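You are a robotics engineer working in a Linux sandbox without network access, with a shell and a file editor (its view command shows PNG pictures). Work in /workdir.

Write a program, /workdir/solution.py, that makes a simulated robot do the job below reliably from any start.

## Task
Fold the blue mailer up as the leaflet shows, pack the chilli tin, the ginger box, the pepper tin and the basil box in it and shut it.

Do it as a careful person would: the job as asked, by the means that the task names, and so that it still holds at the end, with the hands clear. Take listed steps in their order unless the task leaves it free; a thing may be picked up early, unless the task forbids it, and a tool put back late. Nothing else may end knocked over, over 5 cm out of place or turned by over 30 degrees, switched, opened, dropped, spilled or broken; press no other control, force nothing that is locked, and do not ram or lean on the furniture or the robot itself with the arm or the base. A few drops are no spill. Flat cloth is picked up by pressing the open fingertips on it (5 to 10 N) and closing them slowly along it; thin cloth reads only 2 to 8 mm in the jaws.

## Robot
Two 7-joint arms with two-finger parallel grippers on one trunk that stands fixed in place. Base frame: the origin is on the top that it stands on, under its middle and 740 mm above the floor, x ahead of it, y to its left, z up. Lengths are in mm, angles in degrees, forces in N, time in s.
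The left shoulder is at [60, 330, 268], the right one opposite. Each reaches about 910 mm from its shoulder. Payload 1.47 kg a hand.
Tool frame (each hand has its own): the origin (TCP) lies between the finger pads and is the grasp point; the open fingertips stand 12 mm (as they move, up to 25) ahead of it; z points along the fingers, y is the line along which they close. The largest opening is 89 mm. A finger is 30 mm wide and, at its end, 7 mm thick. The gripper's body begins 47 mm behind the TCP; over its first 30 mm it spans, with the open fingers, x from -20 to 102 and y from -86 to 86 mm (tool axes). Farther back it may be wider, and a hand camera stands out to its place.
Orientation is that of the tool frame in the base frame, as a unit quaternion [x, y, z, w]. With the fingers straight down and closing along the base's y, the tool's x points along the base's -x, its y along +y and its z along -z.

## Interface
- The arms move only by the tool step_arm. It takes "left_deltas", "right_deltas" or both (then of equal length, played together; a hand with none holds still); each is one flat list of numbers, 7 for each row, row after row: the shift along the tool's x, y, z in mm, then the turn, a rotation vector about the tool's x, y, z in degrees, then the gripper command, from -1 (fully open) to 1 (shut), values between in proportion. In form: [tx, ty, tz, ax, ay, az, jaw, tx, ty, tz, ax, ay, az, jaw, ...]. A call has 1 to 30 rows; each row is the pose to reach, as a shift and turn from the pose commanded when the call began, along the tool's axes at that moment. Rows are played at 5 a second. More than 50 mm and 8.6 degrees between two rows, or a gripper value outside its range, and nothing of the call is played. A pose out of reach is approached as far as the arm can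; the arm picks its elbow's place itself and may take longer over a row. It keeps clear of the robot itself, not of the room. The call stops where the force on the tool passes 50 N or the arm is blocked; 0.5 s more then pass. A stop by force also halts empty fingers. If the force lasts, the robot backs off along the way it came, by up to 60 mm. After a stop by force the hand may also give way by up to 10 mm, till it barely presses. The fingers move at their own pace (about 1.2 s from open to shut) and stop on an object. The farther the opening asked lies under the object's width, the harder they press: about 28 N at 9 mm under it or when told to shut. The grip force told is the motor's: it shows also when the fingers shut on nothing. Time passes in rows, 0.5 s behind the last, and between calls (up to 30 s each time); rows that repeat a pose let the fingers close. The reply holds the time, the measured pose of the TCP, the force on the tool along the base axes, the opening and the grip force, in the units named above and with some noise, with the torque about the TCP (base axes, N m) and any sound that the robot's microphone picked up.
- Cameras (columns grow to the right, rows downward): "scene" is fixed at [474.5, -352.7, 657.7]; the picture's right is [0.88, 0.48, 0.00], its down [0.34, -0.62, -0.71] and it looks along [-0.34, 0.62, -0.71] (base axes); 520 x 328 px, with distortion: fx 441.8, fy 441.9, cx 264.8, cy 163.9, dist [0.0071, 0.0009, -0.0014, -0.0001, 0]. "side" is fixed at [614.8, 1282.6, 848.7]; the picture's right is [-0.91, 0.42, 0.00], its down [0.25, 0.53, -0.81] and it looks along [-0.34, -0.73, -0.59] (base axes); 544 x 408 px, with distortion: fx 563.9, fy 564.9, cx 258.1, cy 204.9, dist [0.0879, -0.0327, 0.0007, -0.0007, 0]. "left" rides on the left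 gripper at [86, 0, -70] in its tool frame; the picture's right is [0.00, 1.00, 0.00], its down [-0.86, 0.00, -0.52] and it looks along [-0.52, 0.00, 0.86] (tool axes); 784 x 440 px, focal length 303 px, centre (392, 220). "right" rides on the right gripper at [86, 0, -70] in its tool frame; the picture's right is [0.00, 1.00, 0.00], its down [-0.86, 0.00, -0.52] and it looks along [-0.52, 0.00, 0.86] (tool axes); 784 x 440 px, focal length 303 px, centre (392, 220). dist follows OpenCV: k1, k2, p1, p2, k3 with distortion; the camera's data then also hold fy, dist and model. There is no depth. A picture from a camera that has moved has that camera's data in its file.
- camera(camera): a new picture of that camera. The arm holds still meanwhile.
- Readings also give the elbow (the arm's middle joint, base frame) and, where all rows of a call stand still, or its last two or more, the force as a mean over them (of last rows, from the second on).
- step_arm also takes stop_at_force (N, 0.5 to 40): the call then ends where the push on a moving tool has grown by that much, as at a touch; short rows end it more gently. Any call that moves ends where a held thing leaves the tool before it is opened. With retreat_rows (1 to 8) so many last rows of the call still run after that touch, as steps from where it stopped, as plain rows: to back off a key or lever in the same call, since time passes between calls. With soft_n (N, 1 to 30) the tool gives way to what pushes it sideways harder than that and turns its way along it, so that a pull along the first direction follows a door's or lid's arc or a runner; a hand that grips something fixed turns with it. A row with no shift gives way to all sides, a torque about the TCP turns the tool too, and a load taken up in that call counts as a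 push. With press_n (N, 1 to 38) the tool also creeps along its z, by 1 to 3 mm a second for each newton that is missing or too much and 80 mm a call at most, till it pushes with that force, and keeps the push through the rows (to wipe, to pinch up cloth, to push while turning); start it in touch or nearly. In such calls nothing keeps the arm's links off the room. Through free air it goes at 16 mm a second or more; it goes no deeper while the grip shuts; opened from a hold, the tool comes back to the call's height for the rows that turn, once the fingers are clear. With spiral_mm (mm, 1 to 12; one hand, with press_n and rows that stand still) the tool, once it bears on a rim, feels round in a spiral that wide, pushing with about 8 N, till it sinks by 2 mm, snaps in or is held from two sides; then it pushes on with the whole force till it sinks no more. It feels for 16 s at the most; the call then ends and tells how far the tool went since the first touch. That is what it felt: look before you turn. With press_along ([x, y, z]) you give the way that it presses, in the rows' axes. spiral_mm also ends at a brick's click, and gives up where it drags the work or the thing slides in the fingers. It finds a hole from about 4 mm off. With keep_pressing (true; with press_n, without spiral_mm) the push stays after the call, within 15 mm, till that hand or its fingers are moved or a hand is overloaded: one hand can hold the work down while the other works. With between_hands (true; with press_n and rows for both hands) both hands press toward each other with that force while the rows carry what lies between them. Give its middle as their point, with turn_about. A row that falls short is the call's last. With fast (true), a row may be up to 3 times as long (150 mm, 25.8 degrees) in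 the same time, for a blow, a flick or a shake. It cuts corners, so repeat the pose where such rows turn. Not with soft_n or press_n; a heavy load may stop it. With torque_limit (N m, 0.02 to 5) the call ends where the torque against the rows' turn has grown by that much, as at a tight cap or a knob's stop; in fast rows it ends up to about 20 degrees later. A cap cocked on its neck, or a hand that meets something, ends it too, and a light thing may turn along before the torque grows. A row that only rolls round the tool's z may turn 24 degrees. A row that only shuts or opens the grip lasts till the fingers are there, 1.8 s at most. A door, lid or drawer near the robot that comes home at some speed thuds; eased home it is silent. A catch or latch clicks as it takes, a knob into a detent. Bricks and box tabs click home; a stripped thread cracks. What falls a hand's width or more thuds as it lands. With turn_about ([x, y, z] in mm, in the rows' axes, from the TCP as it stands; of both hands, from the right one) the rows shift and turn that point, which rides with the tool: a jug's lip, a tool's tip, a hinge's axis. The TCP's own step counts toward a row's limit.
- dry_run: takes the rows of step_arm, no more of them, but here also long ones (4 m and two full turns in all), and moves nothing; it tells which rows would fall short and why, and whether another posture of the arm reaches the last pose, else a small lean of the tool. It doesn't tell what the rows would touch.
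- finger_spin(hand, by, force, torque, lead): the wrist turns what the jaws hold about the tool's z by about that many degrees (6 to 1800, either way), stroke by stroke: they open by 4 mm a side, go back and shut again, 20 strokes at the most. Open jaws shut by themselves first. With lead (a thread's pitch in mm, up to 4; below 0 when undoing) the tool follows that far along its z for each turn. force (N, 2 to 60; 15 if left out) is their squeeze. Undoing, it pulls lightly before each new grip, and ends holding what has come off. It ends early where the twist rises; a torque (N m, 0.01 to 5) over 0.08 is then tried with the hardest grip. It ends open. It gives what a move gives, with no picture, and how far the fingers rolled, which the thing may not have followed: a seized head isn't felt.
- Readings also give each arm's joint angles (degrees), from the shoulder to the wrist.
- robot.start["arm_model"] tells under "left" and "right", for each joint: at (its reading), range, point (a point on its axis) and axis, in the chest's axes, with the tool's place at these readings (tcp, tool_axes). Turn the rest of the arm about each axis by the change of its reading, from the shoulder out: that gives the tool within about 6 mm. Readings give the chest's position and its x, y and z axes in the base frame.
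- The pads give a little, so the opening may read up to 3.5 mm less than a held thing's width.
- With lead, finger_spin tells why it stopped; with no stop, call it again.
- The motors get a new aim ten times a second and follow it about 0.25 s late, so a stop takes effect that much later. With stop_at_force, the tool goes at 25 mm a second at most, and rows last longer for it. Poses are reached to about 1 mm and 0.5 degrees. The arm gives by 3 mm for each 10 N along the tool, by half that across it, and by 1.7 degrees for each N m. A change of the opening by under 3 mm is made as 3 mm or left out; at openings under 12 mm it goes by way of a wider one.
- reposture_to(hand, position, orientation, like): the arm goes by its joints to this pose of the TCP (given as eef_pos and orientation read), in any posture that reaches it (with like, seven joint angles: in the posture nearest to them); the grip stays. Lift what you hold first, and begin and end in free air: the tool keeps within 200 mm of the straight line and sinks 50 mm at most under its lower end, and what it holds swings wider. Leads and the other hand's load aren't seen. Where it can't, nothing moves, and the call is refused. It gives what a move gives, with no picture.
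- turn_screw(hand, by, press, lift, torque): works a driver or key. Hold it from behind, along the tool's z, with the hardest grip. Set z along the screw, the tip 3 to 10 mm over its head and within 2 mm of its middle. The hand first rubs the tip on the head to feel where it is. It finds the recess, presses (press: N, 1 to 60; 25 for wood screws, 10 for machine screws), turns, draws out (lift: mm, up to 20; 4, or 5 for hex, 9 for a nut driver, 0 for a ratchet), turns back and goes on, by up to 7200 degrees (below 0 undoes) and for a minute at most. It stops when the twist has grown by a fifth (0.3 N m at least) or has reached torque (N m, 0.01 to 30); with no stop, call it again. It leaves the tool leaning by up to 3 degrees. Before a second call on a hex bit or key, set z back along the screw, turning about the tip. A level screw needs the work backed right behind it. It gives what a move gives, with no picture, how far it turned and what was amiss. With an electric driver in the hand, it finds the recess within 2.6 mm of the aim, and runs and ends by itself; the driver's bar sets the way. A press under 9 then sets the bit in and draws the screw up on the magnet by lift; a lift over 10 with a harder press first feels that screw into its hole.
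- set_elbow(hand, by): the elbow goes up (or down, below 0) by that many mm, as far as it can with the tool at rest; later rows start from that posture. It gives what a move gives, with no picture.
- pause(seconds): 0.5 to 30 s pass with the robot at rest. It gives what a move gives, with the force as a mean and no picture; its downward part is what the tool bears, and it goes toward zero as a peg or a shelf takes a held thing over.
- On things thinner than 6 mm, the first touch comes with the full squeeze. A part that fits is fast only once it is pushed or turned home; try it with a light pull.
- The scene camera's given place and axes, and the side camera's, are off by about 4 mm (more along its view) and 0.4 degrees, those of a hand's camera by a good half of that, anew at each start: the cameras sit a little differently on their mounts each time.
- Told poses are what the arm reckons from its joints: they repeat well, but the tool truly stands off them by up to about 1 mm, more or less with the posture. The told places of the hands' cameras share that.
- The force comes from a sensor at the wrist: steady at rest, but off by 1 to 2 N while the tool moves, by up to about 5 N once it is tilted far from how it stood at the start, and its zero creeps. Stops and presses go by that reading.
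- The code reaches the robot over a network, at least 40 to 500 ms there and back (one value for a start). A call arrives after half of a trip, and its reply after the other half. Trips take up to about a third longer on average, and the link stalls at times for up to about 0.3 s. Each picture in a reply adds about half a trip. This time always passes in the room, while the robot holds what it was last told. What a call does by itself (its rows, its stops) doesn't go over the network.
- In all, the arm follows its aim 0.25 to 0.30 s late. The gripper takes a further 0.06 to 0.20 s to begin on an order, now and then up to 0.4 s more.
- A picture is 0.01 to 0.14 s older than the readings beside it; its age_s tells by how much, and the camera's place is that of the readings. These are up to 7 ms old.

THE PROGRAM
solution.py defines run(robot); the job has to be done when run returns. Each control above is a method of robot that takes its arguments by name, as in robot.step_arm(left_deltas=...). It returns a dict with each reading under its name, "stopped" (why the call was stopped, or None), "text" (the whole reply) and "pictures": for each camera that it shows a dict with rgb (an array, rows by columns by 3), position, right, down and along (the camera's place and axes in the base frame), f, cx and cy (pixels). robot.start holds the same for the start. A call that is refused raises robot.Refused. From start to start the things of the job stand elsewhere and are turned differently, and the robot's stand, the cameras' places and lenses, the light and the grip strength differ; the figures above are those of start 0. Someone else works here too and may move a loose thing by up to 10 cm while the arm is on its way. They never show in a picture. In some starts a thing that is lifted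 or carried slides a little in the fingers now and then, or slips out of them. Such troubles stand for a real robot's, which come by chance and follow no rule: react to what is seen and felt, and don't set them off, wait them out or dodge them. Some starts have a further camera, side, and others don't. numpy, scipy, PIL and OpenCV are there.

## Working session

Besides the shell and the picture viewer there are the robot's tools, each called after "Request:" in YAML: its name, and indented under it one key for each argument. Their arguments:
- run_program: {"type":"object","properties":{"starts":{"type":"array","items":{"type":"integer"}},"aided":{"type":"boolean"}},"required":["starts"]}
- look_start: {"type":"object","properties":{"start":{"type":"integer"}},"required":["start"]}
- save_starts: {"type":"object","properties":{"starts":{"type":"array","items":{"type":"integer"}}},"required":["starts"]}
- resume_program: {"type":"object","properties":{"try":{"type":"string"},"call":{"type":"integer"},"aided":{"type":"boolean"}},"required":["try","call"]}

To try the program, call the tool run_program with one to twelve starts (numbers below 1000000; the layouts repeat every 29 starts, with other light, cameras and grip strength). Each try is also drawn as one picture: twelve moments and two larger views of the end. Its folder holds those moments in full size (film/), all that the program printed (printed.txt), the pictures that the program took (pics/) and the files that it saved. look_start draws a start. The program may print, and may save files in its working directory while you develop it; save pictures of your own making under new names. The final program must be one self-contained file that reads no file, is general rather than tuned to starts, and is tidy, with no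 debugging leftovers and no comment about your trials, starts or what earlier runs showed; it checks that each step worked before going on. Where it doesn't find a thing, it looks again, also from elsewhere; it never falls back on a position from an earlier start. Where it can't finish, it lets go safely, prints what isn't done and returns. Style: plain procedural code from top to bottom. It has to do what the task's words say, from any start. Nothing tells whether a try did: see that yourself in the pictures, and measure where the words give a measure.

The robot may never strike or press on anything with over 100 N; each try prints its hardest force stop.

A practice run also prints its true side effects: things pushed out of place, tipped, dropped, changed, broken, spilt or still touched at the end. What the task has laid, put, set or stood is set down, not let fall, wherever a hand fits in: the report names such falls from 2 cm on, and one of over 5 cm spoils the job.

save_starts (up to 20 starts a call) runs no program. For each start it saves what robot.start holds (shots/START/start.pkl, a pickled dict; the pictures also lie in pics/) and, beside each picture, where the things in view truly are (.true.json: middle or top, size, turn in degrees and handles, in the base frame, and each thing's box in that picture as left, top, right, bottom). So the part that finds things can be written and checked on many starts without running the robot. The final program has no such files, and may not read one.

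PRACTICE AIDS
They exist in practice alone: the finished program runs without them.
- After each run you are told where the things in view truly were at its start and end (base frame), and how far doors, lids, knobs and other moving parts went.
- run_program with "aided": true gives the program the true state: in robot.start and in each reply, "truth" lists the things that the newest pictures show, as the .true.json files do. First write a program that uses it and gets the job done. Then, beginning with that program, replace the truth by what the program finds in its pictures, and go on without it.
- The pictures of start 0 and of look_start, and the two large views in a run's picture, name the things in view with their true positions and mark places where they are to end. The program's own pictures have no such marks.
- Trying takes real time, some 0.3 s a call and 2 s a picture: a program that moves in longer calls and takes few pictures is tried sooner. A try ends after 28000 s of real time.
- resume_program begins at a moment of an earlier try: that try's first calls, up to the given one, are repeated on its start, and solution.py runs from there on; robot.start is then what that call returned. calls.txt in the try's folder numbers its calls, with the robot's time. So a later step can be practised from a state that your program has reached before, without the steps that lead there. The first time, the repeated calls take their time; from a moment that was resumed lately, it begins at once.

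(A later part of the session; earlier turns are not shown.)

```bash
cd /workdir && cat dev/steps.py
```

```text
# ---------------------------------------------------------------- the steps of the job
# Each takes the number of its attempt, and raises Failed unless it has seen or felt that it worked.

def lookouts(hand, attempt):
    """Poses high over the table from which a hand's camera looks all round, the nearest first."""
    way, bearing = np.sign(polar(hand, S['aim'][hand])[5] + 0.01), (30 - 25 * (attempt % 2)) * (-1 if hand == 'left' else 1)
    return [from_polar(hand, [270, bearing, 335 - S['shoulder'][hand][2], 0, 0, way * roll], 0.0) for roll in (135, 45, -45, -135)]


def look_round(attempt):
    """Pictures all round from both hands, and from the fixed cameras."""
    views = []
    for hand in HANDS:
        set_jaw(hand, 0.0)
        rise(hand, 335)
    for hand in sorted(HANDS, key=lambda hand: -gap(arm_balls(hand, arc(hand, S['aim'][hand], lookouts(hand, attempt)[0], 60)),
                                                    arm_balls(OTHER[hand], [S['aim'][OTHER[hand]]]))):
        if not swing(hand, lookouts(hand, attempt)[0]):
            hurry(hand, arc(hand, S['aim'][hand], lookouts(hand, attempt)[0], 60))
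    for hand in HANDS:
        for k, pose in enumerate(lookouts(hand, attempt)):
            if k and not swing(hand, pose):
                hurry(hand, arc(hand, S['aim'][hand], pose, 60))
            dwell(0.5)
            views += pictures([hand])
    return views + pictures(['scene', 'side'])


def survey(attempt):
    """Find the blank, the table and the spices, and how the cameras sit on their mounts."""
    views = pictures(S['mounts']) + look_round(attempt)
    S['place'] = fit(views, search(views, (300, 0, 0), (400, 600, 180)), S['angles'], {})[0]
    shown, matched = agreement(views, S['place'], S['angles'])
    require(matched > max(200, shown / 3), 'the blank is not in sight')
    set_casts(views)
    S['place'] = fit(views, S['place'], S['angles'], {}, (8, 6, 4, 3, 3), list(S['mounts']))[0]
    map_room([view for view in views if view['name'] in HANDS])
    spots = table_spots(np.zeros(3), 1000)
    for name in SPICES:
        place, clarity = find_spice(views, name, spots[mapped('clear', spots) < 5, :2], 26)
        if clarity > CLEARLY:
            S['spices'][name] = place
    keep_survey(views)  # DEV


def raise_front(attempt):
    """Fold the front wall so far over that it springs back to nearly upright."""
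    task = front_lift()
    hand, hold, (k,) = prepare(task, back_crease(front_grips()) if S['angles']['back'] < 12 else back_fold())
    stroke = task[0][0][k]
    let_go(*HANDS)
    press_down(OTHER[hand], hold, 28)
    if S['angles']['front'] < 12:
        lift_edge(hand, stroke[0], np.array([0, -1, 0]), (16, 14, 18)[attempt % 3], 38)
        see({'front': 18})
        require(S['angles']['front'] > 7, 'the front wall has stayed flat')
    first = int(max(S['angles']['front'] - 30, 0) // 6)
    reach(hand, shifted(stroke[first], [0, -8, 0]))
    follow(hand, stroke[first + 1:], 10, 8)
    dwell(2)
    follow(hand, stroke[:7:-2] + [shifted(stroke[7], [0, -8, 35])], 25, 8)
    let_go(*HANDS)
    see({'front': 79})
    require(S['angles']['front'] > 62, 'the front wall has not stayed up')


def crease_back(attempt):
    """Break in the back wall's crease by tilting the floor up against it."""
    hand, hold, (k,) = prepare(back_crease(front_grips()), front_lift(), back_fold())
    pinch_front(hand, front_grips()[k])
    stroke = back_crease([aimed(hand)])[0][0][0]
    press_down(OTHER[hand], hold, 20)
    follow(hand, stroke, 15)
    dwell(2)
    follow(hand, stroke[:-7:-1], 20)
    let_go(OTHER[hand])
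    S['angles']['back'] = 31
    if not watch(OTHER[hand], arm_balls(hand, [placed(S['place'], pose) for pose in stroke])):
        rise(OTHER[hand], 125)
    follow(hand, stroke[-7::-1], 20)
    S['front at rest'] -= 16
    see({'back': 31})
    require(S['angles']['back'] > 20, 'the back wall has stayed flat')


def raise_back(attempt):
    hand, hold, (k,) = prepare(back_fold())
    stroke = back_fold(147 + 3 * min(attempt, 2))[0][0][k]
    let_go(*HANDS)
    press_down(OTHER[hand], hold, 22)
    reach(hand, shifted(stroke[0], [0, 25, 0]))
    follow(hand, stroke, 25)
    dwell(4)
    follow(hand, stroke[::-2][:8], 49)
    see({'back': 76})
    let_go(*HANDS)
    require(S['angles']['back'] > 65, 'the back wall has not stayed up')


def fold_ears(attempt, s, next_task):
    hand, hold, choice = prepare(ear_fold(s), next_task)
    go_ahead(hand, ear_strokes(s, 1)[0][0], hold)
    pinch_front(OTHER[hand], hold)
    for k, end, name in zip(choice, (1, -1), (SIDES[s] + ' back ear', SIDES[s] + ' front ear')):
        if S['angles'][name] < 72:
            fold_over(hand, ear_strokes(s, end, 156 + 3 * min(attempt, 2))[k], 3)
            rise(hand, 125)
            see({name: 84})
            require(S['angles'][name] >= 72, 'the %s has not stayed in' % name)


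def raise_strip(attempt, s, next_task):
    """Break in the three creases of a side wall."""
    hand, hold, (k,) = prepare(strip_lift(s), next_task)
    stroke = strip_strokes(s)[k]
    go_ahead(hand, shifted(stroke[0], [s * 20, 0, 0]), hold)
    pinch_front(OTHER[hand], hold)
    outer, top, inner = (SIDES[s] + part for part in (' outer', ' top', ' inner'))
    if on_panel(S['angles'], inner, s * 234, 0)[2] < 14:
        lift_edge(hand, stroke[0], np.array([s, 0, 0]), (10, 12, 9)[attempt % 3], 46)
    reach(hand, shifted(stroke[0], [s * 8, 0, 0]))
    follow(hand, stroke[1:], 15, 8)
    dwell(2)
    follow(hand, [shifted(stroke[-4], 25 * UP), shifted(stroke[-8], [s * 25, 0, 10])], 35)
    rise(hand, 170)
    see({outer: 42, top: 30, inner: 11})
    require(on_panel(S['angles'], inner, s * 234, 0)[2] > 92, 'the %s wall has not stayed up' % SIDES[s])


def roll_in(hand, s):
    """Roll a side wall in over the ears, squeeze it flat and press its tabs into their slots with the palm."""
    (stroke,) = roll_strokes(s)
    if S['angles'][SIDES[s] + ' top'] + S['angles'][SIDES[s] + ' inner'] > 68:
        stroke[:7] = catch_stroke(s)
    reach(hand, stroke[0])
    follow(hand, stroke[:4], 20)
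    follow(hand, stroke[4:7], 6)
    if S['hold'][OTHER[hand]] == 'press':
        bear_down(OTHER[hand], 5)
    S['clicks'] = 0
    S['angles'].update({SIDES[s] + part: 55 for part in (' outer', ' top', ' inner')})
    follow(hand, stroke[7:] + stroke[-1:] * 2, 6)
    # The tabs scrape over the floor; where they stick, rocking the grip outward eases them on.
    for rock in (0, 10, 10, 12, 12, 12):
        if measured(hand)[2] > 11.5:
            middle = max(105.5 - measured(hand)[2] / 2, 98)
            follow(hand, [straddling(s, middle, middle, 21, angle) for angle in (rock, rock, 0, 0)])
    flat = 7 < measured(hand)[2] < 13
    peek('flat', [hand])  # DEV
    for jaw, z in ((0, 6), (11, 6), (11, 1), (0, 13), (0, -2), (11, -2), (15, -2)):
        if flat and S['clicks'] < 2:
            follow(hand, [straddling(s, 100 - jaw / 2, 100 + jaw / 2, z)] * 2, 2)
    peek('slid', [hand])  # DEV
    follow(hand, [straddling(s, 100 - jaw / 2, 100 + jaw / 2, z) for jaw, z in ((14, 10), (14, 18), (40, 18), (40, 18))], 4)
    follow(hand, [straddling(s, 80, 120, 100)], 25)
    rise(hand, 170)
    require(flat, 'the %s wall has not rolled in' % SIDES[s])
    require(S['clicks'], 'the tabs of the %s wall have not clicked home' % SIDES[s])
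    S['angles'].update({SIDES[s] + part: 90 for part in (' outer', ' top', ' inner', ' back ear', ' front ear')}, front=89, back=89)
    S['front at rest'] = 89


def roll_first_wall(attempt, s):
    """While the other hand keeps the front and back walls upright by their far ears, roll one side wall in."""
    task = first_wall(s)
    hand, hold, (k, _) = prepare(task)
    pinch_front(hand, task[0][0][k][0])
    stroke = min(brace_strokes(-s), key=lambda stroke: distance(stroke[-1], hold))
    reach(OTHER[hand], stroke[0])
    see()
    follow(OTHER[hand], stroke, 3, 3)
    for newtons in (10, 16):
        bear_down(OTHER[hand], newtons)
    see({'back': 90})
    require(S['angles']['back'] > 84, 'the back wall has not come upright')
    let_go(hand)
    see({'front': 88})
    require(S['angles']['front'] > 80, 'the front wall has not stayed upright')
    roll_in(hand, s)
    let_go(*HANDS)
    see({'front': 89, 'back': 89})
    require(min(S['angles']['front'], S['angles']['back']) > 81, 'the %s wall does not hold' % SIDES[s])


def roll_second_wall(attempt, s):
    hand, hold, _ = prepare(second_wall(s))
    go_ahead(hand, roll_strokes(s)[0][0], hold)
    pinch_front(OTHER[hand], hold)
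    roll_in(hand, s)
    see({SIDES[s] + ' outer': 90})
    require(S['angles'][SIDES[s] + ' outer'] > 82, 'the %s wall does not hold' % SIDES[s])


def table_spots(middle, radius):
    spots = middle * [1, 1, 0] + np.mgrid[-radius:radius:7, -radius:radius:7, 0:1].reshape(3, -1).T
    return spots[mapped('table', spots) > -10]


def spice_grips(name):
    """The two ways of gripping a spice where it was last seen."""
    place = S['spices'][name]
    bottom = 4 * (mapped('clear', place[:3] * [1, 1, 0]) < 0)
    return [shifted(placed(place[:3] + half * UP, spice_grip(SPICES[name][0])), bottom * UP) for half in (0, 180)]


def pick_room(hand, grip):
    over = shifted(grip, 60 * UP, OPEN)
    return min(arm_room(hand, *over)[1], gap(arm_balls(hand, [shifted(grip, 0, OPEN), over]), mailer_balls()) + 20, 20)


def pick(hand, name, roll):
    """Take a spice, by the grip that needs the least turn of the wrist to come to a given roll."""
    length = SPICES[name][0]
    for _ in range(3):
        grip = max(spice_grips(name), key=lambda grip: pick_room(hand, grip) - abs(polar(hand, grip)[5] - roll) / 20)
        if distance(S['aim'][hand], shifted(grip, 45 * UP)) < 15:
            break
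        travel(hand, shifted(grip, 45 * UP, OPEN))
        set_jaw(hand, OPEN)
        place, clarity = find_spice(pictures([hand]), name, table_spots(grip[0], 130)[:, :2], S['spices'].pop(name)[3])
        audit_spice(name, place, clarity)  # DEV
        require(clarity > CLEARLY, 'the %s is not where it was' % name)
        S['spices'][name] = place
    resync(hand)
    move(hand, [shifted(grip, 22 * UP, OPEN)] * 2)
    require(not move(hand, [shifted(grip, 0, OPEN)], 6, stop_at_force=6), 'the fingers met the ' + name)
    move(hand, [shifted(grip, 0, length - 14)] * 3)
    S['hold'][hand], S['taken at'] = 'spice', grip
    del S['spices'][name]
    hurry(hand, between(S['aim'][hand], shifted(grip, 30 * UP, length - 14), 10, 8))
    require(abs(measured(hand)[2] - length) < 5, 'the %s is not in the fingers' % name)


def slide_in_fingers(hand, name):
    """How far a held spice has slid toward the mailer's back."""
    length = SPICES[name][0]
    require(abs(measured(hand)[2] - length) < 5, 'the %s has left the fingers' % name)
    tcp, axes, _ = spice_grip(length)
    top = measured(hand)[0] + measured(hand)[1] @ axes.T @ (23 * UP - tcp)
    place, clarity = find_spice(pictures([hand]), name, table_spots(top, 21)[:, :2], top[2])
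    print('   in fingers', (place[[0, 1, 3]] - top) @ turn(UP, S['place'][2]), round(clarity, 2))  # DEV
    slide = (place[[0, 1, 3]] - top) @ turn(UP, S['place'][2])[:, 1]
    return slide if clarity > CLEARLY and 3.5 < abs(slide) < 20 else 0.0


def spice_in_mailer(views, name):
    """Where a spice lies on the mailer's floor (u, v, yaw), or None."""
    place, clarity = find_spice(views, name, table_spots(to_world(S['place'], np.zeros(3)), 100)[:, :2], 25)
    audit_spice(name, place, clarity)  # DEV
    u, v, _ = to_mailer(S['place'], place[:3])
    return (u, v, place[2] - S['place'][2]) if clarity > CLEARLY and abs(u) < 85 and abs(v) < 50 else None


def pack(attempt, name):
    length = SPICES[name][0]
    if name not in S['spices']:
        place, clarity = find_spice(look_round(attempt), name, table_spots(np.zeros(3), 1000)[:, :2], 24)
        require(clarity > CLEARLY, 'the %s is not in sight' % name)
        S['spices'][name] = place
    rooms = {hand: max(pick_room(hand, grip) for grip in spice_grips(name)) for hand in HANDS}
    print('   pick rooms', *map(round, rooms.values()))  # DEV
    hand = prepare(packing(), wing_fold(1), wing_fold(-1), closing(), workers=[hand for hand in HANDS if rooms[hand] > max(rooms.values()) - 5])[0]
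    let_go(*HANDS)
    grip = shifted(slot(*SLOTS[name], length), 0, length - 14)
    pick(hand, name, polar(hand, placed(S['place'], grip))[5])
    reach(hand, shifted(grip, [0, -20 - grip[0][1], 80]))
    grip = shifted(grip, [0, -slide_in_fingers(hand, name), 0])
    for shift in (0, -6, 6, -12, 12):
        follow(hand, [shifted(aimed(hand), 4 * UP), at_height(shifted(grip, [0, shift, 0]), aimed(hand)[0][2] + 4)], 20)
        follow(hand, [shifted(grip, [0, shift, -1])], 5, stop_at_force=5)
        if aimed(hand)[0][2] < grip[0][2] + 15:
            break
    require(aimed(hand)[0][2] < grip[0][2] + 32, 'the %s does not go into the mailer' % name)
    S['hold'][hand] = None
    follow(hand, [shifted(aimed(hand), 0, length + 4)] * 2)
    follow(hand, [shifted(aimed(hand), 16 * UP)])
    S['packed'].append(name)
    if SLOTS[name][0] > 0:
        stroke = nudge(SLOTS[name][1])
        follow(hand, [shifted(stroke[-1], 16 * UP)])
        set_jaw(hand, 0.0)
        follow(hand, [shifted(stroke[0], 16 * UP)] * 2 + stroke, 25)
    rise(hand, 150)
    spice_in_mailer(pictures([hand]), name)


def fold_wing(attempt, s):
    name = SIDES[s] + ' wing'
    hand, hold, (k,) = prepare(wing_fold(s), *[wing_fold(-s)] * int(S['angles'][SIDES[-s] + ' wing'] < 45), closing())
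    stroke = wing_strokes(s, 152 + 3 * min(attempt, 2))[k]
    let_go(hand)
    go_ahead(hand, stroke[0], hold)
    pinch_flap(OTHER[hand], hold)
    fold_over(hand, stroke, 3)
    see({name: 81})
    require(S['angles'][name] > 72, 'the %s has not stayed in' % name)


def hold_rim():
    """Pin the mailer down by a side wall for the work on its lid. Returns the other hand and the numbers of its strokes."""
    if 'press' not in S['hold'].values():
        hand, hold, choice = prepare(closing())
        let_go(*HANDS)
        press_down(OTHER[hand], hold, 20)
        for _ in range(2):
            move(OTHER[hand], [shifted(S['aim'][OTHER[hand]], force(OTHER[hand]) * [0.45, 0.45, 0])] * 2)
        see()
        S['closing'] = hand, choice
    return S['closing']


def tip_flap(attempt):
    hand, (k, _, _) = hold_rim()
    pinch_flap(hand, closing()[0][0][k][0])
    grip = aimed(hand)
    follow(hand, [tipped(grip, angle) for angle in steps(0, 50, 6)], 20, 6.5)
    dwell(1.5)
    follow(hand, [tipped(grip, angle) for angle in steps(50, 26, 7)], 20, 8)
    let_go(hand)
    see({'flap': 24})
    require(S['angles']['flap'] > 14, 'the flap has stayed straight')


def fold_flap(attempt):
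    hand, (_, k, _) = hold_rim()
    stroke = flap_strokes(S['angles'], 126 + 4 * min(attempt, 2))[k]
    reach(hand, shifted(stroke[0], 20 * UP))
    follow(hand, stroke)
    dwell(1.5)
    follow(hand, stroke[:4:-1] + [shifted(stroke[4], 30 * UP)], 12)
    see({'lid': 0, 'flap': 69})
    require(S['angles']['flap'] > 55, 'the flap has not stayed down')


def shut_lid(attempt):
    hand, (_, _, k) = hold_rim()
    stroke = shut_strokes(S['angles'])[k]
    camera = heading(stroke[0][1][:, 0])
    if S['angles']['lid'] < 72:
        reach(hand, shifted(stroke[0], 20 * UP))
        follow(hand, stroke)
        rise(hand, 150)
        S['angles'].update({'left wing': 89, 'right wing': 89})
        see({'lid': 84, 'flap': 95})
        require(S['angles']['lid'] >= 72, 'the flap has not gone in')
    reach(hand, fingers([0, -42, 110], camera))
    follow(hand, [fingers([0, -42, 58], camera)], 5, stop_at_force=9)
    dwell(3)
    rise(hand, 150)
    let_go(*HANDS)
    for hand in HANDS:
        watch(hand, mailer_balls())
    S['angles']['flap'] = 90
    see({'lid': 90})
    require(S['angles']['back'] + S['angles']['lid'] > 176, 'the lid has not stayed shut')


def set_down(hand):
    """Put a held spice back where it was taken or, failing that, down on what lies below."""
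    if measured(hand)[2] > S['aim'][hand][2] + 6:
        try:
            travel(hand, shifted(S['taken at'], 35 * UP, S['aim'][hand][2]))
        except (Failed, S['robot'].Refused) as trouble:
            print('set down: %s' % trouble)
        move(hand, [at_height(S['aim'][hand], S['taken at'][0][2] - 4)], 5, stop_at_force=5)
        set_jaw(hand, OPEN)
    S['hold'][hand] = None


def recover():
    """After a mishap: let go, the holding hand last, and take the hands clear to where they see the mailer."""
    S['waiting'] = None
    for hand in sorted(HANDS, key=lambda hand: bool(S['hold'][hand])):
        if S['hold'][hand] == 'spice':
            set_down(hand)
        elif S['hold'][hand]:
            let_go(hand)
        elif 1.2 < measured(hand)[2] < 50:
            set_jaw(hand, 60.0)
        rise(hand, 170)
    for hand in HANDS if 'place' in S else ():
        watch(hand, mailer_balls())


def do(step, *details):
    """Do a step, in a few attempts if need be."""
    S['ample'] = AMPLE
    for attempt in range(3):
        try:
            note(step.__name__, attempt, details)  # DEV
            if attempt and step is not survey:
                see({name: angle for name, angle in S['angles'].items() if name != 'floor'})
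            return step(attempt, *details)
        except (Failed, S['robot'].Refused) as trouble:
            print('%s: %s' % (step.__name__.replace('_', ' '), trouble))
            recover()
    raise Failed(step.__name__.replace('_', ' '))


def main():
    do(survey)
    do(raise_front)
    do(crease_back)
    do(raise_front)
    do(raise_back)
    s = S.setdefault('first side', max(SIDES, key=lambda s: best_way(S['place'], ear_fold(s), HANDS)[0]))
    do(fold_ears, s, strip_lift(s))
    do(raise_strip, s, ear_fold(-s))
    do(fold_ears, -s, first_wall(s))
    do(roll_first_wall, s)
    do(raise_strip, -s, second_wall(-s))
    do(roll_second_wall, -s)
    for name in SPICES:
        do(pack, name)
    for s in SIDES:
        do(fold_wing, s)
    do(tip_flap)
    do(fold_flap)
    do(shut_lid)
```

```bash
cd /workdir && cat dev/ops.py
```

```text
# ---------------------------------------------------------------- travelling

def mailer_balls(places=None):
    points = points_at(S['place'][None] if places is None else places, mailer_points(S['angles'])).reshape(-1, 3)
    return np.float32(np.c_[points, np.full(len(points), 8.0)])


def arm_balls(hand, poses):
    return arm_room(hand, *stacked(poses))[0].reshape(-1, 4)


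def path_rooms(hand, poses):
    """For each of some poses, the room that a hand's arm has: in itself, beside the other arm, beside the mailer and over it."""
    balls, room, _ = arm_room(hand, *stacked(poses))
    if S['hold'][hand] == 'spice':
        balls[:, :2, 3] += 15
        room = np.minimum(room, np.maximum(mapped('table', balls[:, 0]) / 4 - 10, -10))
    other, mailer = arm_balls(OTHER[hand], [S['aim'][OTHER[hand]]]), mailer_balls()
    return np.stack([room + 20, gap(balls, other), gap(balls[:, 2:-4], mailer) + 10, gap(balls[:, :2], mailer) + 8], 1)


def route(hand, start, end):
    """The lowest way round the shoulder from over one pose to over another: its spare room and its stops."""
    tight, best = path_rooms(hand, [start, end]) + [-3, -3, -3, 99], None
    for _, height, aside, out in sorted((height + 4 * abs(aside) + abs(out) + 100 * bool(aside or out), height, aside, out)
                                        for height in (80, 125, 170, 230, 295, 345) for aside in (0, 20, -20, 45, -45)
                                        for out in (0, 90, -90, -250)):
        above, over = (at_height(pose, max(height, pose[0][2])) for pose in (start, end))
        away = [np.maximum(polar(hand, pose) + [out, aside, 0, 0, 0, 0], [235] + [-999] * 5) for pose in (above, over) if out or aside]
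        stops = [above] + [from_polar(hand, q, end[2]) for q in away] + [over]
        poses = [shifted(p, 0, max(start[2], end[2])) for first, last in zip(stops, stops[1:]) for p in arc(hand, first, last, 30)]
        apart = np.array([[distance(at_height(pose, 0), at_height(other, 0)) for other in (start, end)] for pose in poses])
        room = (path_rooms(hand, poses) - np.minimum((tight + apart[..., None] / 8).min(1), 20)).min()
        if best is None or room > best[0] + 3:
            best = room, stops
        if best[0] >= -3:
            break
    return best


def swing(hand, pose):
    """Go to a raised pose by the joints, which brings the elbow straight up again. Tells whether it went."""
    try:
        S['reply'] = S['robot'].reposture_to(hand=hand, position=pose[0].tolist(), like=posture(hand, *pose[:2])[2].tolist(),
                                             orientation=Rotation.from_matrix(pose[1]).as_quat().tolist())
    except S['robot'].Refused as refusal:
        print('   refused', hand, refusal, polar(hand, pose), S['reply'][hand + '_joint angles'])  # DEV
        return False
    S['aim'][hand] = (measured(hand) if S['reply']['stopped'] else pose)[:2] + S['aim'][hand][2:]
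    require(not (S['reply']['stopped'] and S['hold'][hand]), S['reply']['stopped'])
    return not S['reply']['stopped']


def lag(hand):
    return distance(measured(hand), S['aim'][hand])


def check_arrival(hand, slack):
    """Where an arm has not followed its aim, the next attempt is to be made with more room."""
    if lag(hand) > slack or abs(S['reply'][hand + '_joint angles'][2]) > 75:
        S['ample'] += 8
        raise Failed('the %s arm fell short' % hand)


def hurry(hand, poses):
    stopped = move(hand, poses) if S['hold'][hand] else move(hand, poses, 140, 25, fast=True)
    require(not stopped, stopped)


def go(hand, pose):
    """Take a hand over everything to a pose of the base frame."""
    resync(hand)
    start = S['aim'][hand]
    if distance(start, pose) < 22:
        hurry(hand, [pose])
        return
    room, stops = route(hand, start, pose)
    if room < -3 or len(stops) > 2: print('   route', hand, round(room), *[p[0] for p in stops])  # DEV
    require(room > -40, 'the %s arm has no clear way' % hand)
    up = between(start, stops[0], 90, 8) + stops[:1] if stops[0][0][2] > start[0][2] + 1 else []
    change = abs(polar(hand, pose) - polar(hand, start))
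    if abs(S['reply'][hand + '_joint angles'][2]) + change[1] / 2 + change[5] / 4 > 30:
        hurry(hand, up[:-1])
        up = []
        while len(stops) > 1 and swing(hand, stops[1]):
            stops = stops[1:]
    across = [p for first, last in zip(stops, stops[1:]) for p in arc(hand, first, last, 80)]
    hurry(hand, up + across + across[-1:] + between(stops[-1], pose, 60, 8))
    check_arrival(hand, 12)


def watch(hand, avoid):
    """Take a free hand to a spot on its own side that is clear of some balls and from which its camera sees the mailer.

    Tells whether it had a clear way to one.
    """
    middle, start, shoulder = to_world(S['place'], [0, 30, 0]), S['aim'][hand], S['shoulder'][hand]
    poses = [from_polar(hand, [radius, bearing, z - shoulder[2], 0, 0,
                               np.clip(wrap(heading(shoulder + turn(UP, bearing) @ [radius, 0, 0] - middle) - bearing), -150, 150)], start[2])
             for radius in (230, 300, 380, 470) for bearing in range(-84, 85, 12) for z in (220, 345)]
    balls, room, roll = arm_room(hand, *stacked(poses))
    things = np.vstack([avoid, mailer_balls(), arm_balls(OTHER[hand], [shifted(S['aim'][OTHER[hand]], z * UP) for z in (0, 100, 200)])])
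    room, spots = np.minimum(room + 30, [gap(arm, things) for arm in balls]), stacked(poses)[0]
    cost = (20 * np.maximum(55 - room, 0) + 0.6 * np.linalg.norm(spots - start[0], axis=1)
            + 3 * np.maximum(110 - spots[:, 1] * np.sign(shoulder[1]), 0)
            + np.maximum(np.linalg.norm(spots - middle, axis=1), 330) + 0.5 * abs(roll - S['reply'][hand + '_joint angles'][6]))
    for k in np.argsort(cost)[[0, 1, 2, 3, 5, 8, 12, 17]]:
        if route(hand, start, poses[k])[0] >= -6:
            go(hand, poses[k])
            return True
    return False


def make_way(hand, avoid):
    """Clear a free hand from some balls; where the other hand hems it in, that one draws back first."""
    if S['hold'][hand] or S['waiting'] == hand or gap(arm_balls(hand, [S['aim'][hand]]), avoid) > 30 or watch(hand, avoid):
        return
    print('   hemmed', hand)  # DEV
    require(not S['hold'][OTHER[hand]], 'the %s arm is hemmed in' % hand)
    home = from_polar(hand, [330, 0, 0, 0, 0, 0], 0.0)
    watch(OTHER[hand], arm_balls(hand, arc(hand, at_height(S['aim'][hand], home[0][2]), home, 60)))
    watch(hand, avoid)


def travel(hand, pose):
    """Go to a pose of the base frame; the other hand makes way unless it holds something."""
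    start = S['aim'][hand]
    room, stops = route(hand, start, pose)
    if room < -3 or len(stops) > 2 or path_rooms(hand, [pose])[0, 1] < 15:
        height = max(170, start[0][2], pose[0][2])
        make_way(OTHER[hand], arm_balls(hand, arc(hand, at_height(start, height), at_height(pose, height), 60) + [pose]))
    if S['waiting'] == hand:
        S['waiting'] = None
    go(hand, pose)


def rise(hand, height):
    resync(hand)
    if S['aim'][hand][0][2] < height - 1:
        hurry(hand, between(S['aim'][hand], at_height(S['aim'][hand], height), 90, 8))


def set_jaw(hand, jaw):
    """Open or shut empty fingers and wait for them."""
    for _ in range(3):
        if abs(measured(hand)[2] - jaw) > 3:
            move(hand, [shifted(S['aim'][hand], 0, jaw)])
    S['aim'][hand] = shifted(S['aim'][hand], 0, jaw)


def dwell(seconds):
    """Let a crease set."""
    S['reply'] = S['robot'].pause(seconds=seconds)


# ---------------------------------------------------------------- looking at the mailer

def support(views, place, angles):
    shown, matched = agreement(views, place, angles)
    return matched - 4 * (shown - matched) if matched > 0.45 * shown else -9999


def measure(views, place, expected):
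    """Fit the mailer near a place. The panels in expected are tried at other angles too. Returns place, angles and whether they are sure."""
    angles, before = dict(S['angles'], **expected), {name: S['angles'][name] for name in expected}
    slack = {name: 12 if name in expected else 3 for name in PANELS if name in expected or abs(angles[name]) > 5 or name in ('lid', 'flap')}
    place, angles, spread = fit(views, place, angles, slack)
    for _ in range(min(len(expected), 4)):
        states = [angles] + [dict(angles, **before)] * (len(expected) > 1 and before != expected)
        trials = [angles] + [dict(state, **{name: angle}) for state in states for name in expected for angle in range(0, 97, 3)]
        best = max(trials, key=lambda trial: support(views, place, trial) + (30 + 2 * len(expected)) * (trial is angles))
        if best is angles:
            break
        place, angles, spread = fit(views, place, best, slack)
    shown, matched = agreement(views, place, angles)
    sure = spread < 2 and matched > max(60, 0.55 * shown)
    DBG['q'] = ['s%.1f %d/%d' % (spread, matched, shown)]  # DEV
    return place, angles, sure


def see(expected={}):
    """Measure the mailer's place and folds, from other viewpoints too if need be. expected holds the angles that have just changed."""
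    for attempt in range(4):
        views = pictures(S['mounts'])
        place, angles, sure = measure(views, S['place'], expected)
        place, angles, sure = audit(views, expected, place, angles, sure)  # DEV
        if not sure:
            place, angles, sure = measure(views, search(views, S['place'], (130, 130, 45)), expected)
        if sure:
            S['place'], S['angles'] = place, angles
            return views
        free = [hand for hand in HANDS if not S['hold'][hand]]
        for hand in free[attempt % 2:][:1] or free:
            watch(hand, np.r_[S['aim'][hand][0], 20][None])
    raise Failed('the mailer cannot be made out')


# ---------------------------------------------------------------- hands at the mailer

def aimed(hand):
    """The commanded pose of a hand in the mailer's frame."""
    tcp, axes, jaw = S['aim'][hand]
    return to_mailer(S['place'], tcp), turn(UP, -S['place'][2]) @ axes, jaw


def reach(hand, pose):
    """Bring a hand down to a pose of the mailer's frame; if the mailer lies loose, make sure that it is still there."""
    target = placed(S['place'], pose)
    travel(hand, target)
    if not S['hold'][OTHER[hand]]:
        see()
        require(distance(placed(S['place'], pose), target) < 20, 'the mailer has moved')
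        travel(hand, placed(S['place'], pose))
    if not S['hold'][hand]:
        set_jaw(hand, pose[2])
    resync(hand)


def follow(hand, poses, mm=8, degrees=4, **options):
    """Move through poses of the mailer's frame. Only a touch that was asked for may stop that."""
    slack = 10 + lag(hand) + np.linalg.norm(force(hand)) + 30 * ('press_n' in options)
    stopped = move(hand, [placed(S['place'], pose) for pose in poses], mm, degrees, **options)
    require(not stopped or 'as was asked' in stopped, stopped)
    check_arrival(hand, slack + np.linalg.norm(force(hand)))
    return stopped


def let_go(*hands):
    for hand in hands:
        hold, S['hold'][hand], grip = S['hold'][hand], None, aimed(hand)
        if hold == 'press':
            follow(hand, [shifted(grip, (16 + 0.6 * force(hand)[2]) * UP)], 12)
        elif hold == 'front':
            follow(hand, [spread(grip, jaw) for jaw in (16, 30, 45, 60, 72, 72)], 15)
            set_jaw(hand, 72)
            rise(hand, 125)
            S['angles']['front'] = S['front at rest']
            if not S['hold'][OTHER[hand]]:
                S['place'] = S['place'] + turn(UP, S['place'][2])[:, 1] * (89 - S['front at rest']) / 3
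        elif hold == 'flap':
            set_jaw(hand, 42)
            follow(hand, [shifted(grip, -65 * grip[1][:, 2], 42)], 45)


def go_ahead(hand, pose, hold):
    """Where the other hand, at its hold, would bar a hand's way to a pose, send the hand ahead to wait over that."""
    other, over = OTHER[hand], placed(S['place'], shifted(pose, 20 * UP))
    aim, S['aim'][other] = S['aim'][other], placed(S['place'], hold)
    room, S['aim'][other] = route(hand, S['aim'][hand], over)[0], aim
    if room < -10:
        print('   ahead', hand, round(room))  # DEV
        let_go(*HANDS)
        travel(hand, over)
        S['waiting'] = hand


def bear_down(hand, newtons):
    """Press straight down, and keep pressing while the other hand works."""
    follow(hand, [aimed(hand)] * 5, press_n=newtons, press_along=(-aimed(hand)[1][2]).tolist(), keep_pressing=True)
    S['hold'][hand] = 'press'


def press_down(hand, pose, newtons):
    """Pin the card to the table with the fingertips."""
    reach(hand, shifted(pose, 25 * UP))
    follow(hand, [shifted(pose, z * UP) for z in np.r_[14, steps(4, -newtons / 3, 4)]], 12)
    bear_down(hand, newtons)
    require(force(hand)[2] > newtons / 2 and distance(measured(hand), placed(S['place'], pose)) < 12, 'the card is not pinned down')


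def holding(hand, hold, grip):
    return S['hold'][hand] == hold and distance(aimed(hand), grip) < 16


def squeeze(hand, hold):
    """Wait till the fingers have shut on a wall."""
    for _ in range(4):
        opening = measured(hand)[2]
        move(hand, [S['aim'][hand]] * 2)
        if measured(hand)[2] > opening - 1:
            break
    S['hold'][hand] = hold
    require(1.2 < measured(hand)[2] < 12, 'the fingers have no hold on the ' + hold)


def pinch_front(hand, grip):
    """Take the front wall, unless the hand has it there already; the outer finger sets it upright."""
    if not holding(hand, 'front', grip):
        let_go(*HANDS)
        wide = 28 + 62.5 * cos(S['angles']['front'] - 6)
        reach(hand, shifted(spread(grip, wide), 50 * UP))
        S['front at rest'] = S['angles']['front']
        require(not follow(hand, [spread(grip, wide)], 15, stop_at_force=8), 'the fingers met the top of the front wall')
        follow(hand, [spread(grip, jaw) for jaw in steps(wide, 0, 14)], 15)
        squeeze(hand, 'front')
        follow(hand, [shifted(grip, -1.5 * UP)])
        S['angles']['front'] = 88
        see()


def pinch_flap(hand, grip):
    """Take the upright flap where it stands, unless the hand has it there already."""
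    if not holding(hand, 'flap', grip):
        let_go(hand)
        over = shifted(grip, [0, on_panel(S['angles'], 'flap', 0, 280)[1] - grip[0][1], 0], 50)
        reach(hand, shifted(over, 62 * UP))
        require(not follow(hand, [over], 20, stop_at_force=6), 'the fingers met the top of the flap')
        follow(hand, [grip] * 3)
        squeeze(hand, 'flap')
        see()


def touch_table(hand, pose):
    """Set the shut fingertips lightly on the table."""
    reach(hand, shifted(pose, 20 * UP))
    follow(hand, [shifted(pose, z * UP) for z in np.r_[14, 8, 4, steps(2, -7, 1.5)]], stop_at_force=3)


def lift_edge(hand, edge, way, newtons, last):
    """Get a flat panel off the table: push on its cut edge, carry it up by friction and let the crease set a little."""
    touch_table(hand, shifted(edge, 6 * way))
    start = shifted(aimed(hand), -3 * way)
    follow(hand, [start] * 6 + [shifted(start, 62.5 * (way * (cos(a) - 1) + UP * sin(a))) for a in steps(0, last, last / 18)],
           press_n=newtons, press_along=(-edge[1].T @ way).tolist())
    dwell(1.5)
    follow(hand, [shifted(aimed(hand), (62.5 * (1 - cos(last)) + 0.7 * newtons + 8) * way)], 12)
    resync(hand)
    follow(hand, [at_height(shifted(edge, 8 * way), aimed(hand)[0][2]), shifted(edge, 8 * way)], 12)


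def fold_over(hand, stroke, seconds):
    """Lead a panel round its crease, let that set and go back the same way."""
    reach(hand, stroke[0])
    follow(hand, stroke, 12, 8)
    dwell(seconds)
    follow(hand, stroke[:0:-2] + stroke[:1], 30, 8)


# ---------------------------------------------------------------- moving the mailer

def push(hand, grip, places):
    """Slide the flat blank through some places by a finger at its edge."""
    out = unit(BLANK_MIDDLE - to_mailer(places[0], to_world(places[1], BLANK_MIDDLE)))
    make_way(OTHER[hand], arm_balls(hand, [placed(place, grip) for place in places]))
    touch_table(hand, shifted(grip, 6 * out))
    grip = at_height(grip, measured(hand)[0][2] + 0.2)
    stopped = move(hand, [placed(place, grip) for place in places], 8, 4)
    S['place'] = places[-1]
    follow(hand, [shifted(aimed(hand), 6 * out), shifted(aimed(hand), 6 * out + 20 * UP)])
    rise(hand, 170)
    require(not stopped, stopped)
    see()


def carry(hand, grip, places):
    """Slide the mailer through some places by its front wall."""
    if not holding(hand, 'front', grip):
        let_go(*HANDS)
    make_way(OTHER[hand], np.vstack([arm_balls(hand, [placed(place, grip) for place in places]), mailer_balls(places)[::5]]))
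    pinch_front(hand, grip)
    poses = [placed(place, at_height(aimed(hand), grip[0][2])) for place in places[1:]]
    stopped = move(hand, poses + [poses[-1], shifted(poses[-1], -1.5 * UP)], 25, 6)
    S['place'] = places[-1]
    require(not stopped, stopped)
    see()


def prepare(*tasks, workers=HANDS):
    """Bring the mailer to where the first task, and if possible the others, can be done. Returns its worker, hold and strokes' numbers."""
    flat = S['angles']['front'] < 30
    for _ in range(8):
        room, worker, hold, choice = best_way(S['place'], tasks[0], workers)
        legs = room < S['ample'] and (plan_pushes(tasks[0]) if flat else plan_carry(tasks, workers))
        if not legs:
            break
        for hand, grip, places in legs:
            miss = S['place'] - places[0]
            if np.linalg.norm([miss[0], miss[1], 3 * wrap(miss[2])]) < 15:
                (push if flat else carry)(hand, grip, places + miss)
    print('   plan', round(room), worker, hold and (hold[0], round(heading(hold[1][:, 0]))), choice)  # DEV
    require(room > -12 and not legs, 'the arms have no room at the mailer')
    return worker, hold, choice
```

```bash
cd /workdir && cat dev/dbg.py build.py dev/x1.py dev/x2.py xr.sh lg.sh mv.sh ed.py
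```

```text
# ---------------------------------------------------------------- dev only
import contextlib, traceback, pickle, time, base64, zlib, copy, sys
np.set_printoptions(precision=1, suppress=True, linewidth=220, legacy='1.25')
TN = {'front wall': 'front', 'back wall': 'back', 'lid': 'lid', 'tuck flap': 'flap'}
for _d in ('left', 'right'):
    TN.update({_d + ' front ear': _d + ' front ear', _d + ' back ear': _d + ' back ear', _d + ' lid wing': _d + ' wing',
               _d + ' outer wall': _d + ' outer', _d + ' wall top': _d + ' top', _d + ' inner wall': _d + ' inner'})
DBG = {'T': {}, 'step': '', 'v': 1, 'n': 0, 'pics': [], 'sees': [], 'notes': [], 'help': HELP, 'spices': []}
def short(n): return ''.join(w[0] for w in n.split()) if ' ' in n else n
def small(): return copy.deepcopy({k: v for k, v in S.items() if k not in ('robot', 'reply', 'clear', 'table', 'wood', 'heights')})
class Spy:
    def __init__(self, robot): self.r = robot; self.start = robot.start; self.Refused = robot.Refused
    def __getattr__(self, name):
        def call(**kw):
            DBG['n'] += 1
            r = getattr(self.r, name)(**kw)
            if name == 'camera':
                t = r.get('truth') or []
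                if isinstance(t, dict): t = t.get('things', [])
                for a in t: DBG['T'][a['name']] = a
                DBG['pics'].append((kw['camera'], {k: v for k, v in r['pictures'][kw['camera']].items() if k != 'rgb'}, {k: v for k, v in S['reply'].items() if k[:4] in ('left', 'righ')}, DBG['n']))
                return r
            DBG['T'] = {}
            snd = [l for l in r.get('text', '').splitlines() if any(w in l for w in ('sound', 'heard', 'click', 'thud'))]
            loud = snd or (r['stopped'] and 'as was asked' not in r['stopped'] and 'held thing' not in r['stopped'])
            f = sys._getframe(1); who = []
            while f and f.f_code.co_name not in ('do', 'run'): who.insert(0, f.f_code.co_name); f = f.f_back
            for h in HANDS:
                if h + '_deltas' in kw or kw.get('hand') == h:
                    R = Rotation.from_quat(r[h + '_orientation']).as_matrix(); pl = S.get('place', (0, 0, 0)); Y = turn(UP, pl[2])
                    line = ' '.join(map(str, (f"  #{DBG['n']} t={r['time_s']:.0f} {h[0]} {'>'.join(w for w in who[1:] if w not in ('move','follow','hurry'))} tip", to_mailer(pl, r[h + '_eef_pos'] + R[:, 2] * tip_length(r[h + '_opening'])), 'F', np.array(r[h + '_contact_force']) @ Y,
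                          'oF', np.array(r[OTHER[h] + '_contact_force']) @ Y, 'op', r[h + '_opening'], r[h + '_grip_force'] > 2 and 'g%.0f' % r[h + '_grip_force'] or '', (r['stopped'] or '').split(';')[0].replace('the force on the tool changed by as much as was asked', 'force'), snd or '')))
                    print(line, np.int32(r[h + '_joint angles']), file=DBG['f'])
                    if loud: print(line)
            return r
        return call
def audit(views, expected, place, angles, sure):
    T = DBG['T']; m = T.get('blue mailer'); A = {TN[n[12:]]: t['now'] for n, t in T.items() if 'now' in t}
    DBG['sees'].append(dict(pics=list(range(len(DBG['pics']) - len(views), len(DBG['pics']))), S=small(), expected=expected, truth=T, n=DBG['n'], step=DBG['step'], got=(place, dict(angles), sure)))
    err = np.r_[place[:2] - m['centre'][:2], wrap(place[2] - m['yaw'])] if m else np.zeros(3)
    bad = abs(err).max() > 4.5 or any(abs(angles[n] - A.get(n, angles[n])) > 7 for n in expected if 'top' not in n and 'inner' not in n)
    print(f"## {DBG['n']} see{len(DBG['sees'])-1} t={S['reply']['time_s']:.0f}", place, err if m else '', *DBG.get('q', ()), '' if sure else 'UNSURE', 'BAD' if bad else '', m and m['tilt'] > 1 and f"tilt {m['tilt']}" or '',
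          ' '.join(f'{short(n)}={angles[n]:.0f}' + (f'/{A[n]:.0f}' if n in A else '') for n in PANELS if n in expected or abs(A.get(n, angles[n]) - angles[n]) >= (15 if 'top' in n or 'inner' in n else 5)))
    if DBG['help'] and m and (bad or not sure):
        return place - err, dict(dict(S['angles'], **expected), **A), True
    return place, angles, sure
def audit_spice(name, place, clarity):
    t = DBG['T'].get(name); DBG['spices'].append((len(DBG['pics']) - 1, name, place, t))
    print(f"## {DBG['n']} pic{len(DBG['pics'])-1}", name, place, round(clarity, 2), t and (np.r_[place[:2] - t['centre'][:2], wrap(2 * (place[2] - t['yaw'])) / 2], t['centre'][2], t['tilt']) or '', 'in box', to_mailer(S['place'], place[:3] * [1, 1, 0])[:2], round(wrap(2 * (place[2] - S['place'][2])) / 2))
def note(step, attempt, details):
    DBG['step'] = step; DBG['notes'].append((DBG['n'], step, attempt, small(), DBG['k']))
    print(f"== {DBG['n']} t={S['reply']['time_s']:.0f} cpu={time.process_time():.0f}", step, attempt or '', *[d for d in details if not isinstance(d, tuple)])
def keep_survey(views):
    DBG['map'] = {k: np.int16(S[k]) for k in ('heights', 'table')}; DBG['wood'] = S['wood']
    audit(views[-10:], {}, S['place'], S['angles'], True); print('  ', {n[:3]: p[:2].astype(int).tolist() for n, p in S['spices'].items()})
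def restore(state):
    S['ample'] = AMPLE; S.update(state); S['clear'] = CELL * (distance_transform_edt(S['heights'][..., None] <= np.arange(0, 600, CELL)) - 1)
plain_do = do
def do(step, *details):
    DBG['k'] = DBG.get('k', -1) + 1
    if DBG['k'] >= STOP: raise Failed('stop here')
    if DBG['k'] >= DBG.get('skip', 0): plain_do(step, *details)
def run(robot):
    with open('log.txt', 'w') as f, open('moves.txt', 'w') as DBG['f'], contextlib.redirect_stdout(f):
        try:
            spy = Spy(robot)
            if STATE:
                DBG['n'], DBG['skip'], state = pickle.loads(zlib.decompress(base64.b64decode(STATE)))
                restore(state); S.update(robot=spy); S['reply'] = spy.pause(seconds=0.5); DBG['map'] = {k: S[k] for k in ('heights', 'table')}
            else: begin(spy)
            main()
        except Failed as e: print('FAILED', e)
        except Exception: traceback.print_exc(file=f)
        print('end', DBG['n'], S['reply']['time_s'], round(time.process_time()))
    pickle.dump({k: v for k, v in DBG.items() if k != 'f'}, open('dbg.pkl', 'wb'))

def peek(tag, cams=('scene', 'side', 'left', 'right')):
    pictures(cams); T = DBG['T']; m = T.get('blue mailer')
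    print('PEEK', tag, DBG['n'], m and (m['centre'], m['yaw'], m['tilt']), ' '.join(f"{short(TN[n[12:]])}={t['now']:.1f}" for n, t in sorted(T.items()) if 'now' in t and abs(t['now']) > 3))
"""build.py [help] [stop=K] [from=RUN:CALL] [exp=FILE]: writes the development solution.py"""
import sys,pickle,zlib,base64,glob
PARTS='core vis room strokes plan ops steps'.split()
def write(path,helped=False,stop=99,state='',exp=None):
    open(path,'w').write(''.join(open(f'/workdir/dev/{p}.py').read() for p in PARTS)+f'\nHELP, STOP, STATE = {helped}, {stop}, {state!r}\n'+open('/workdir/dev/dbg.py').read()+(open(exp).read() if exp else ''))
if __name__=='__main__':
    a=dict((x.split('=')+[1])[:2] for x in sys.argv[1:]); state=''
    if 'from' in a:
        r,n=a['from'].split(':'); n=int(n); D=pickle.load(open(f'runs/{r}/dbg.pkl','rb')); m,step,att,st,k=[x for x in D['notes'] if x[0]<=n][-1]
        if m!=n:
            e=[e for e in D['sees'] if e['n']==n][0]; st=dict(e['S'],place=e['got'][0],angles=e['got'][1])
        state=base64.b64encode(zlib.compress(pickle.dumps((n,k,dict(st,**D['map']))))).decode(); print('resume at',step,k)
    write('solution.py','help' in a,int(a.get('stop',99)),state,a.get('exp'))
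def main():
    hand = [h for h in HANDS if not S['hold'][h]][0]; s = S['first side']
    (stroke,) = roll_strokes(s)
    reach(hand, stroke[0])
    follow(hand, stroke[:4], 20)
    follow(hand, stroke[4:7], 6)
    bear_down(OTHER[hand], 5)
    follow(hand, stroke[7:-1], 6); dwell(3)
    S['angles'].update({SIDES[s] + part: 55 for part in (' outer', ' top', ' inner')})
    recover()
    see({name: angle for name, angle in S['angles'].items() if name != 'floor'})
    roll_first_wall(1, s)
plain_main = main
def main():
    hand = [h for h in HANDS if not S['hold'][h]][0]; s = S['first side']
    roll_in(hand, s)
    let_go(*HANDS)
    see({'front': 89, 'back': 89})
    DBG['skip'] = 9
    plain_main()
r=$(ls runs | tail -1); (grep -v "^  #" runs/$r/log.txt | sed -E 's/^PEEK (.*) ([0-9]+) \(\[/#\2 PEEK \1 ([/'; sh mv.sh $r 0 9999 | grep -v GO | sed 's/^ //') | sort -s -t'#' -k2 -n | sed -E 's/\.0([],])/\1/g; s/ t=[0-9]+//' | cut -c1-170; grep -i "click\|thud\|crack" runs/$r/moves.txt | sed -E 's/tip.*\[ *-?[0-9]+ [- 0-9]*\]//'
# lg.sh RUN: short log
grep -v "^   way\|pushes\|{'chi\|route [a-z]* -\?[0-9] \|route [a-z]* [0-9]* " runs/$1/log.txt | sed -E '/^##/s/ t=[0-9]+//; s/ cpu=[0-9]+//' | awk '!/^##/ || /=|UNSURE|BAD|tilt|pic/' | sed -E 's/ +/ /g; s/\[ /[/g; s/stopped in row/STOP/; s/\(the readings.*//; s/ [a-z]+=-?[0-3](\/-?[0-3])?\b//g; /^## .* see/s/ \[[^]]*\]//; /^## /{/UNSURE|BAD/!s/ s[0-9.]+( [0-9]+\/[0-9]+)+//}; s/array//; s/\. ?,/,/g' | cut -c1-${2:-170}
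# mv.sh RUN from to
awk -v a=$2 -v b=$3 '{n=substr($1,2)+0; if(n>=a&&n<=b) print}' runs/$1/moves.txt | sed -E 's/ \[[ 0-9-]*\]$//; s/reach>travel>go/GO/; s/ +/ /g; s/\[ /[/g; s/stopped in row/STOP/; s/\(the readings.*//' | cut -c1-190
"""helpers for editing: sub(file, old, new), fn(file, source) replaces or adds a function"""
import re
def sub(f,a,b):
    p=f'/workdir/dev/{f}.py'; s=open(p).read(); assert s.count(a)==1,(f,a,s.count(a)); open(p,'w').write(s.replace(a,b))
def fn(f,src,after=None):
    p=f'/workdir/dev/{f}.py'; s=open(p).read()
    for part in re.split(r'\n\n\n(?=def )',src.strip('\n')):
        name=re.match(r'def (\w+)',part).group(1); pat=lambda n:re.search(rf'^def {n}\(.*?(?=\n\n\n|\n*\Z)',s,re.S|re.M); m=pat(name)
        if m: s=s[:m.start()]+part+s[m.end():]
        else: m=pat(after); s=s[:m.end()]+'\n\n\n'+part+s[m.end():]
        after=name
    open(p,'w').write(s)
def rm(f,name):
    p=f'/workdir/dev/{f}.py'; s=open(p).read(); m=re.search(rf'^def {name}\(.*?(\n\n\n|\n*\Z)',s,re.S|re.M); open(p,'w').write(s[:m.start()]+s[m.end():])
```

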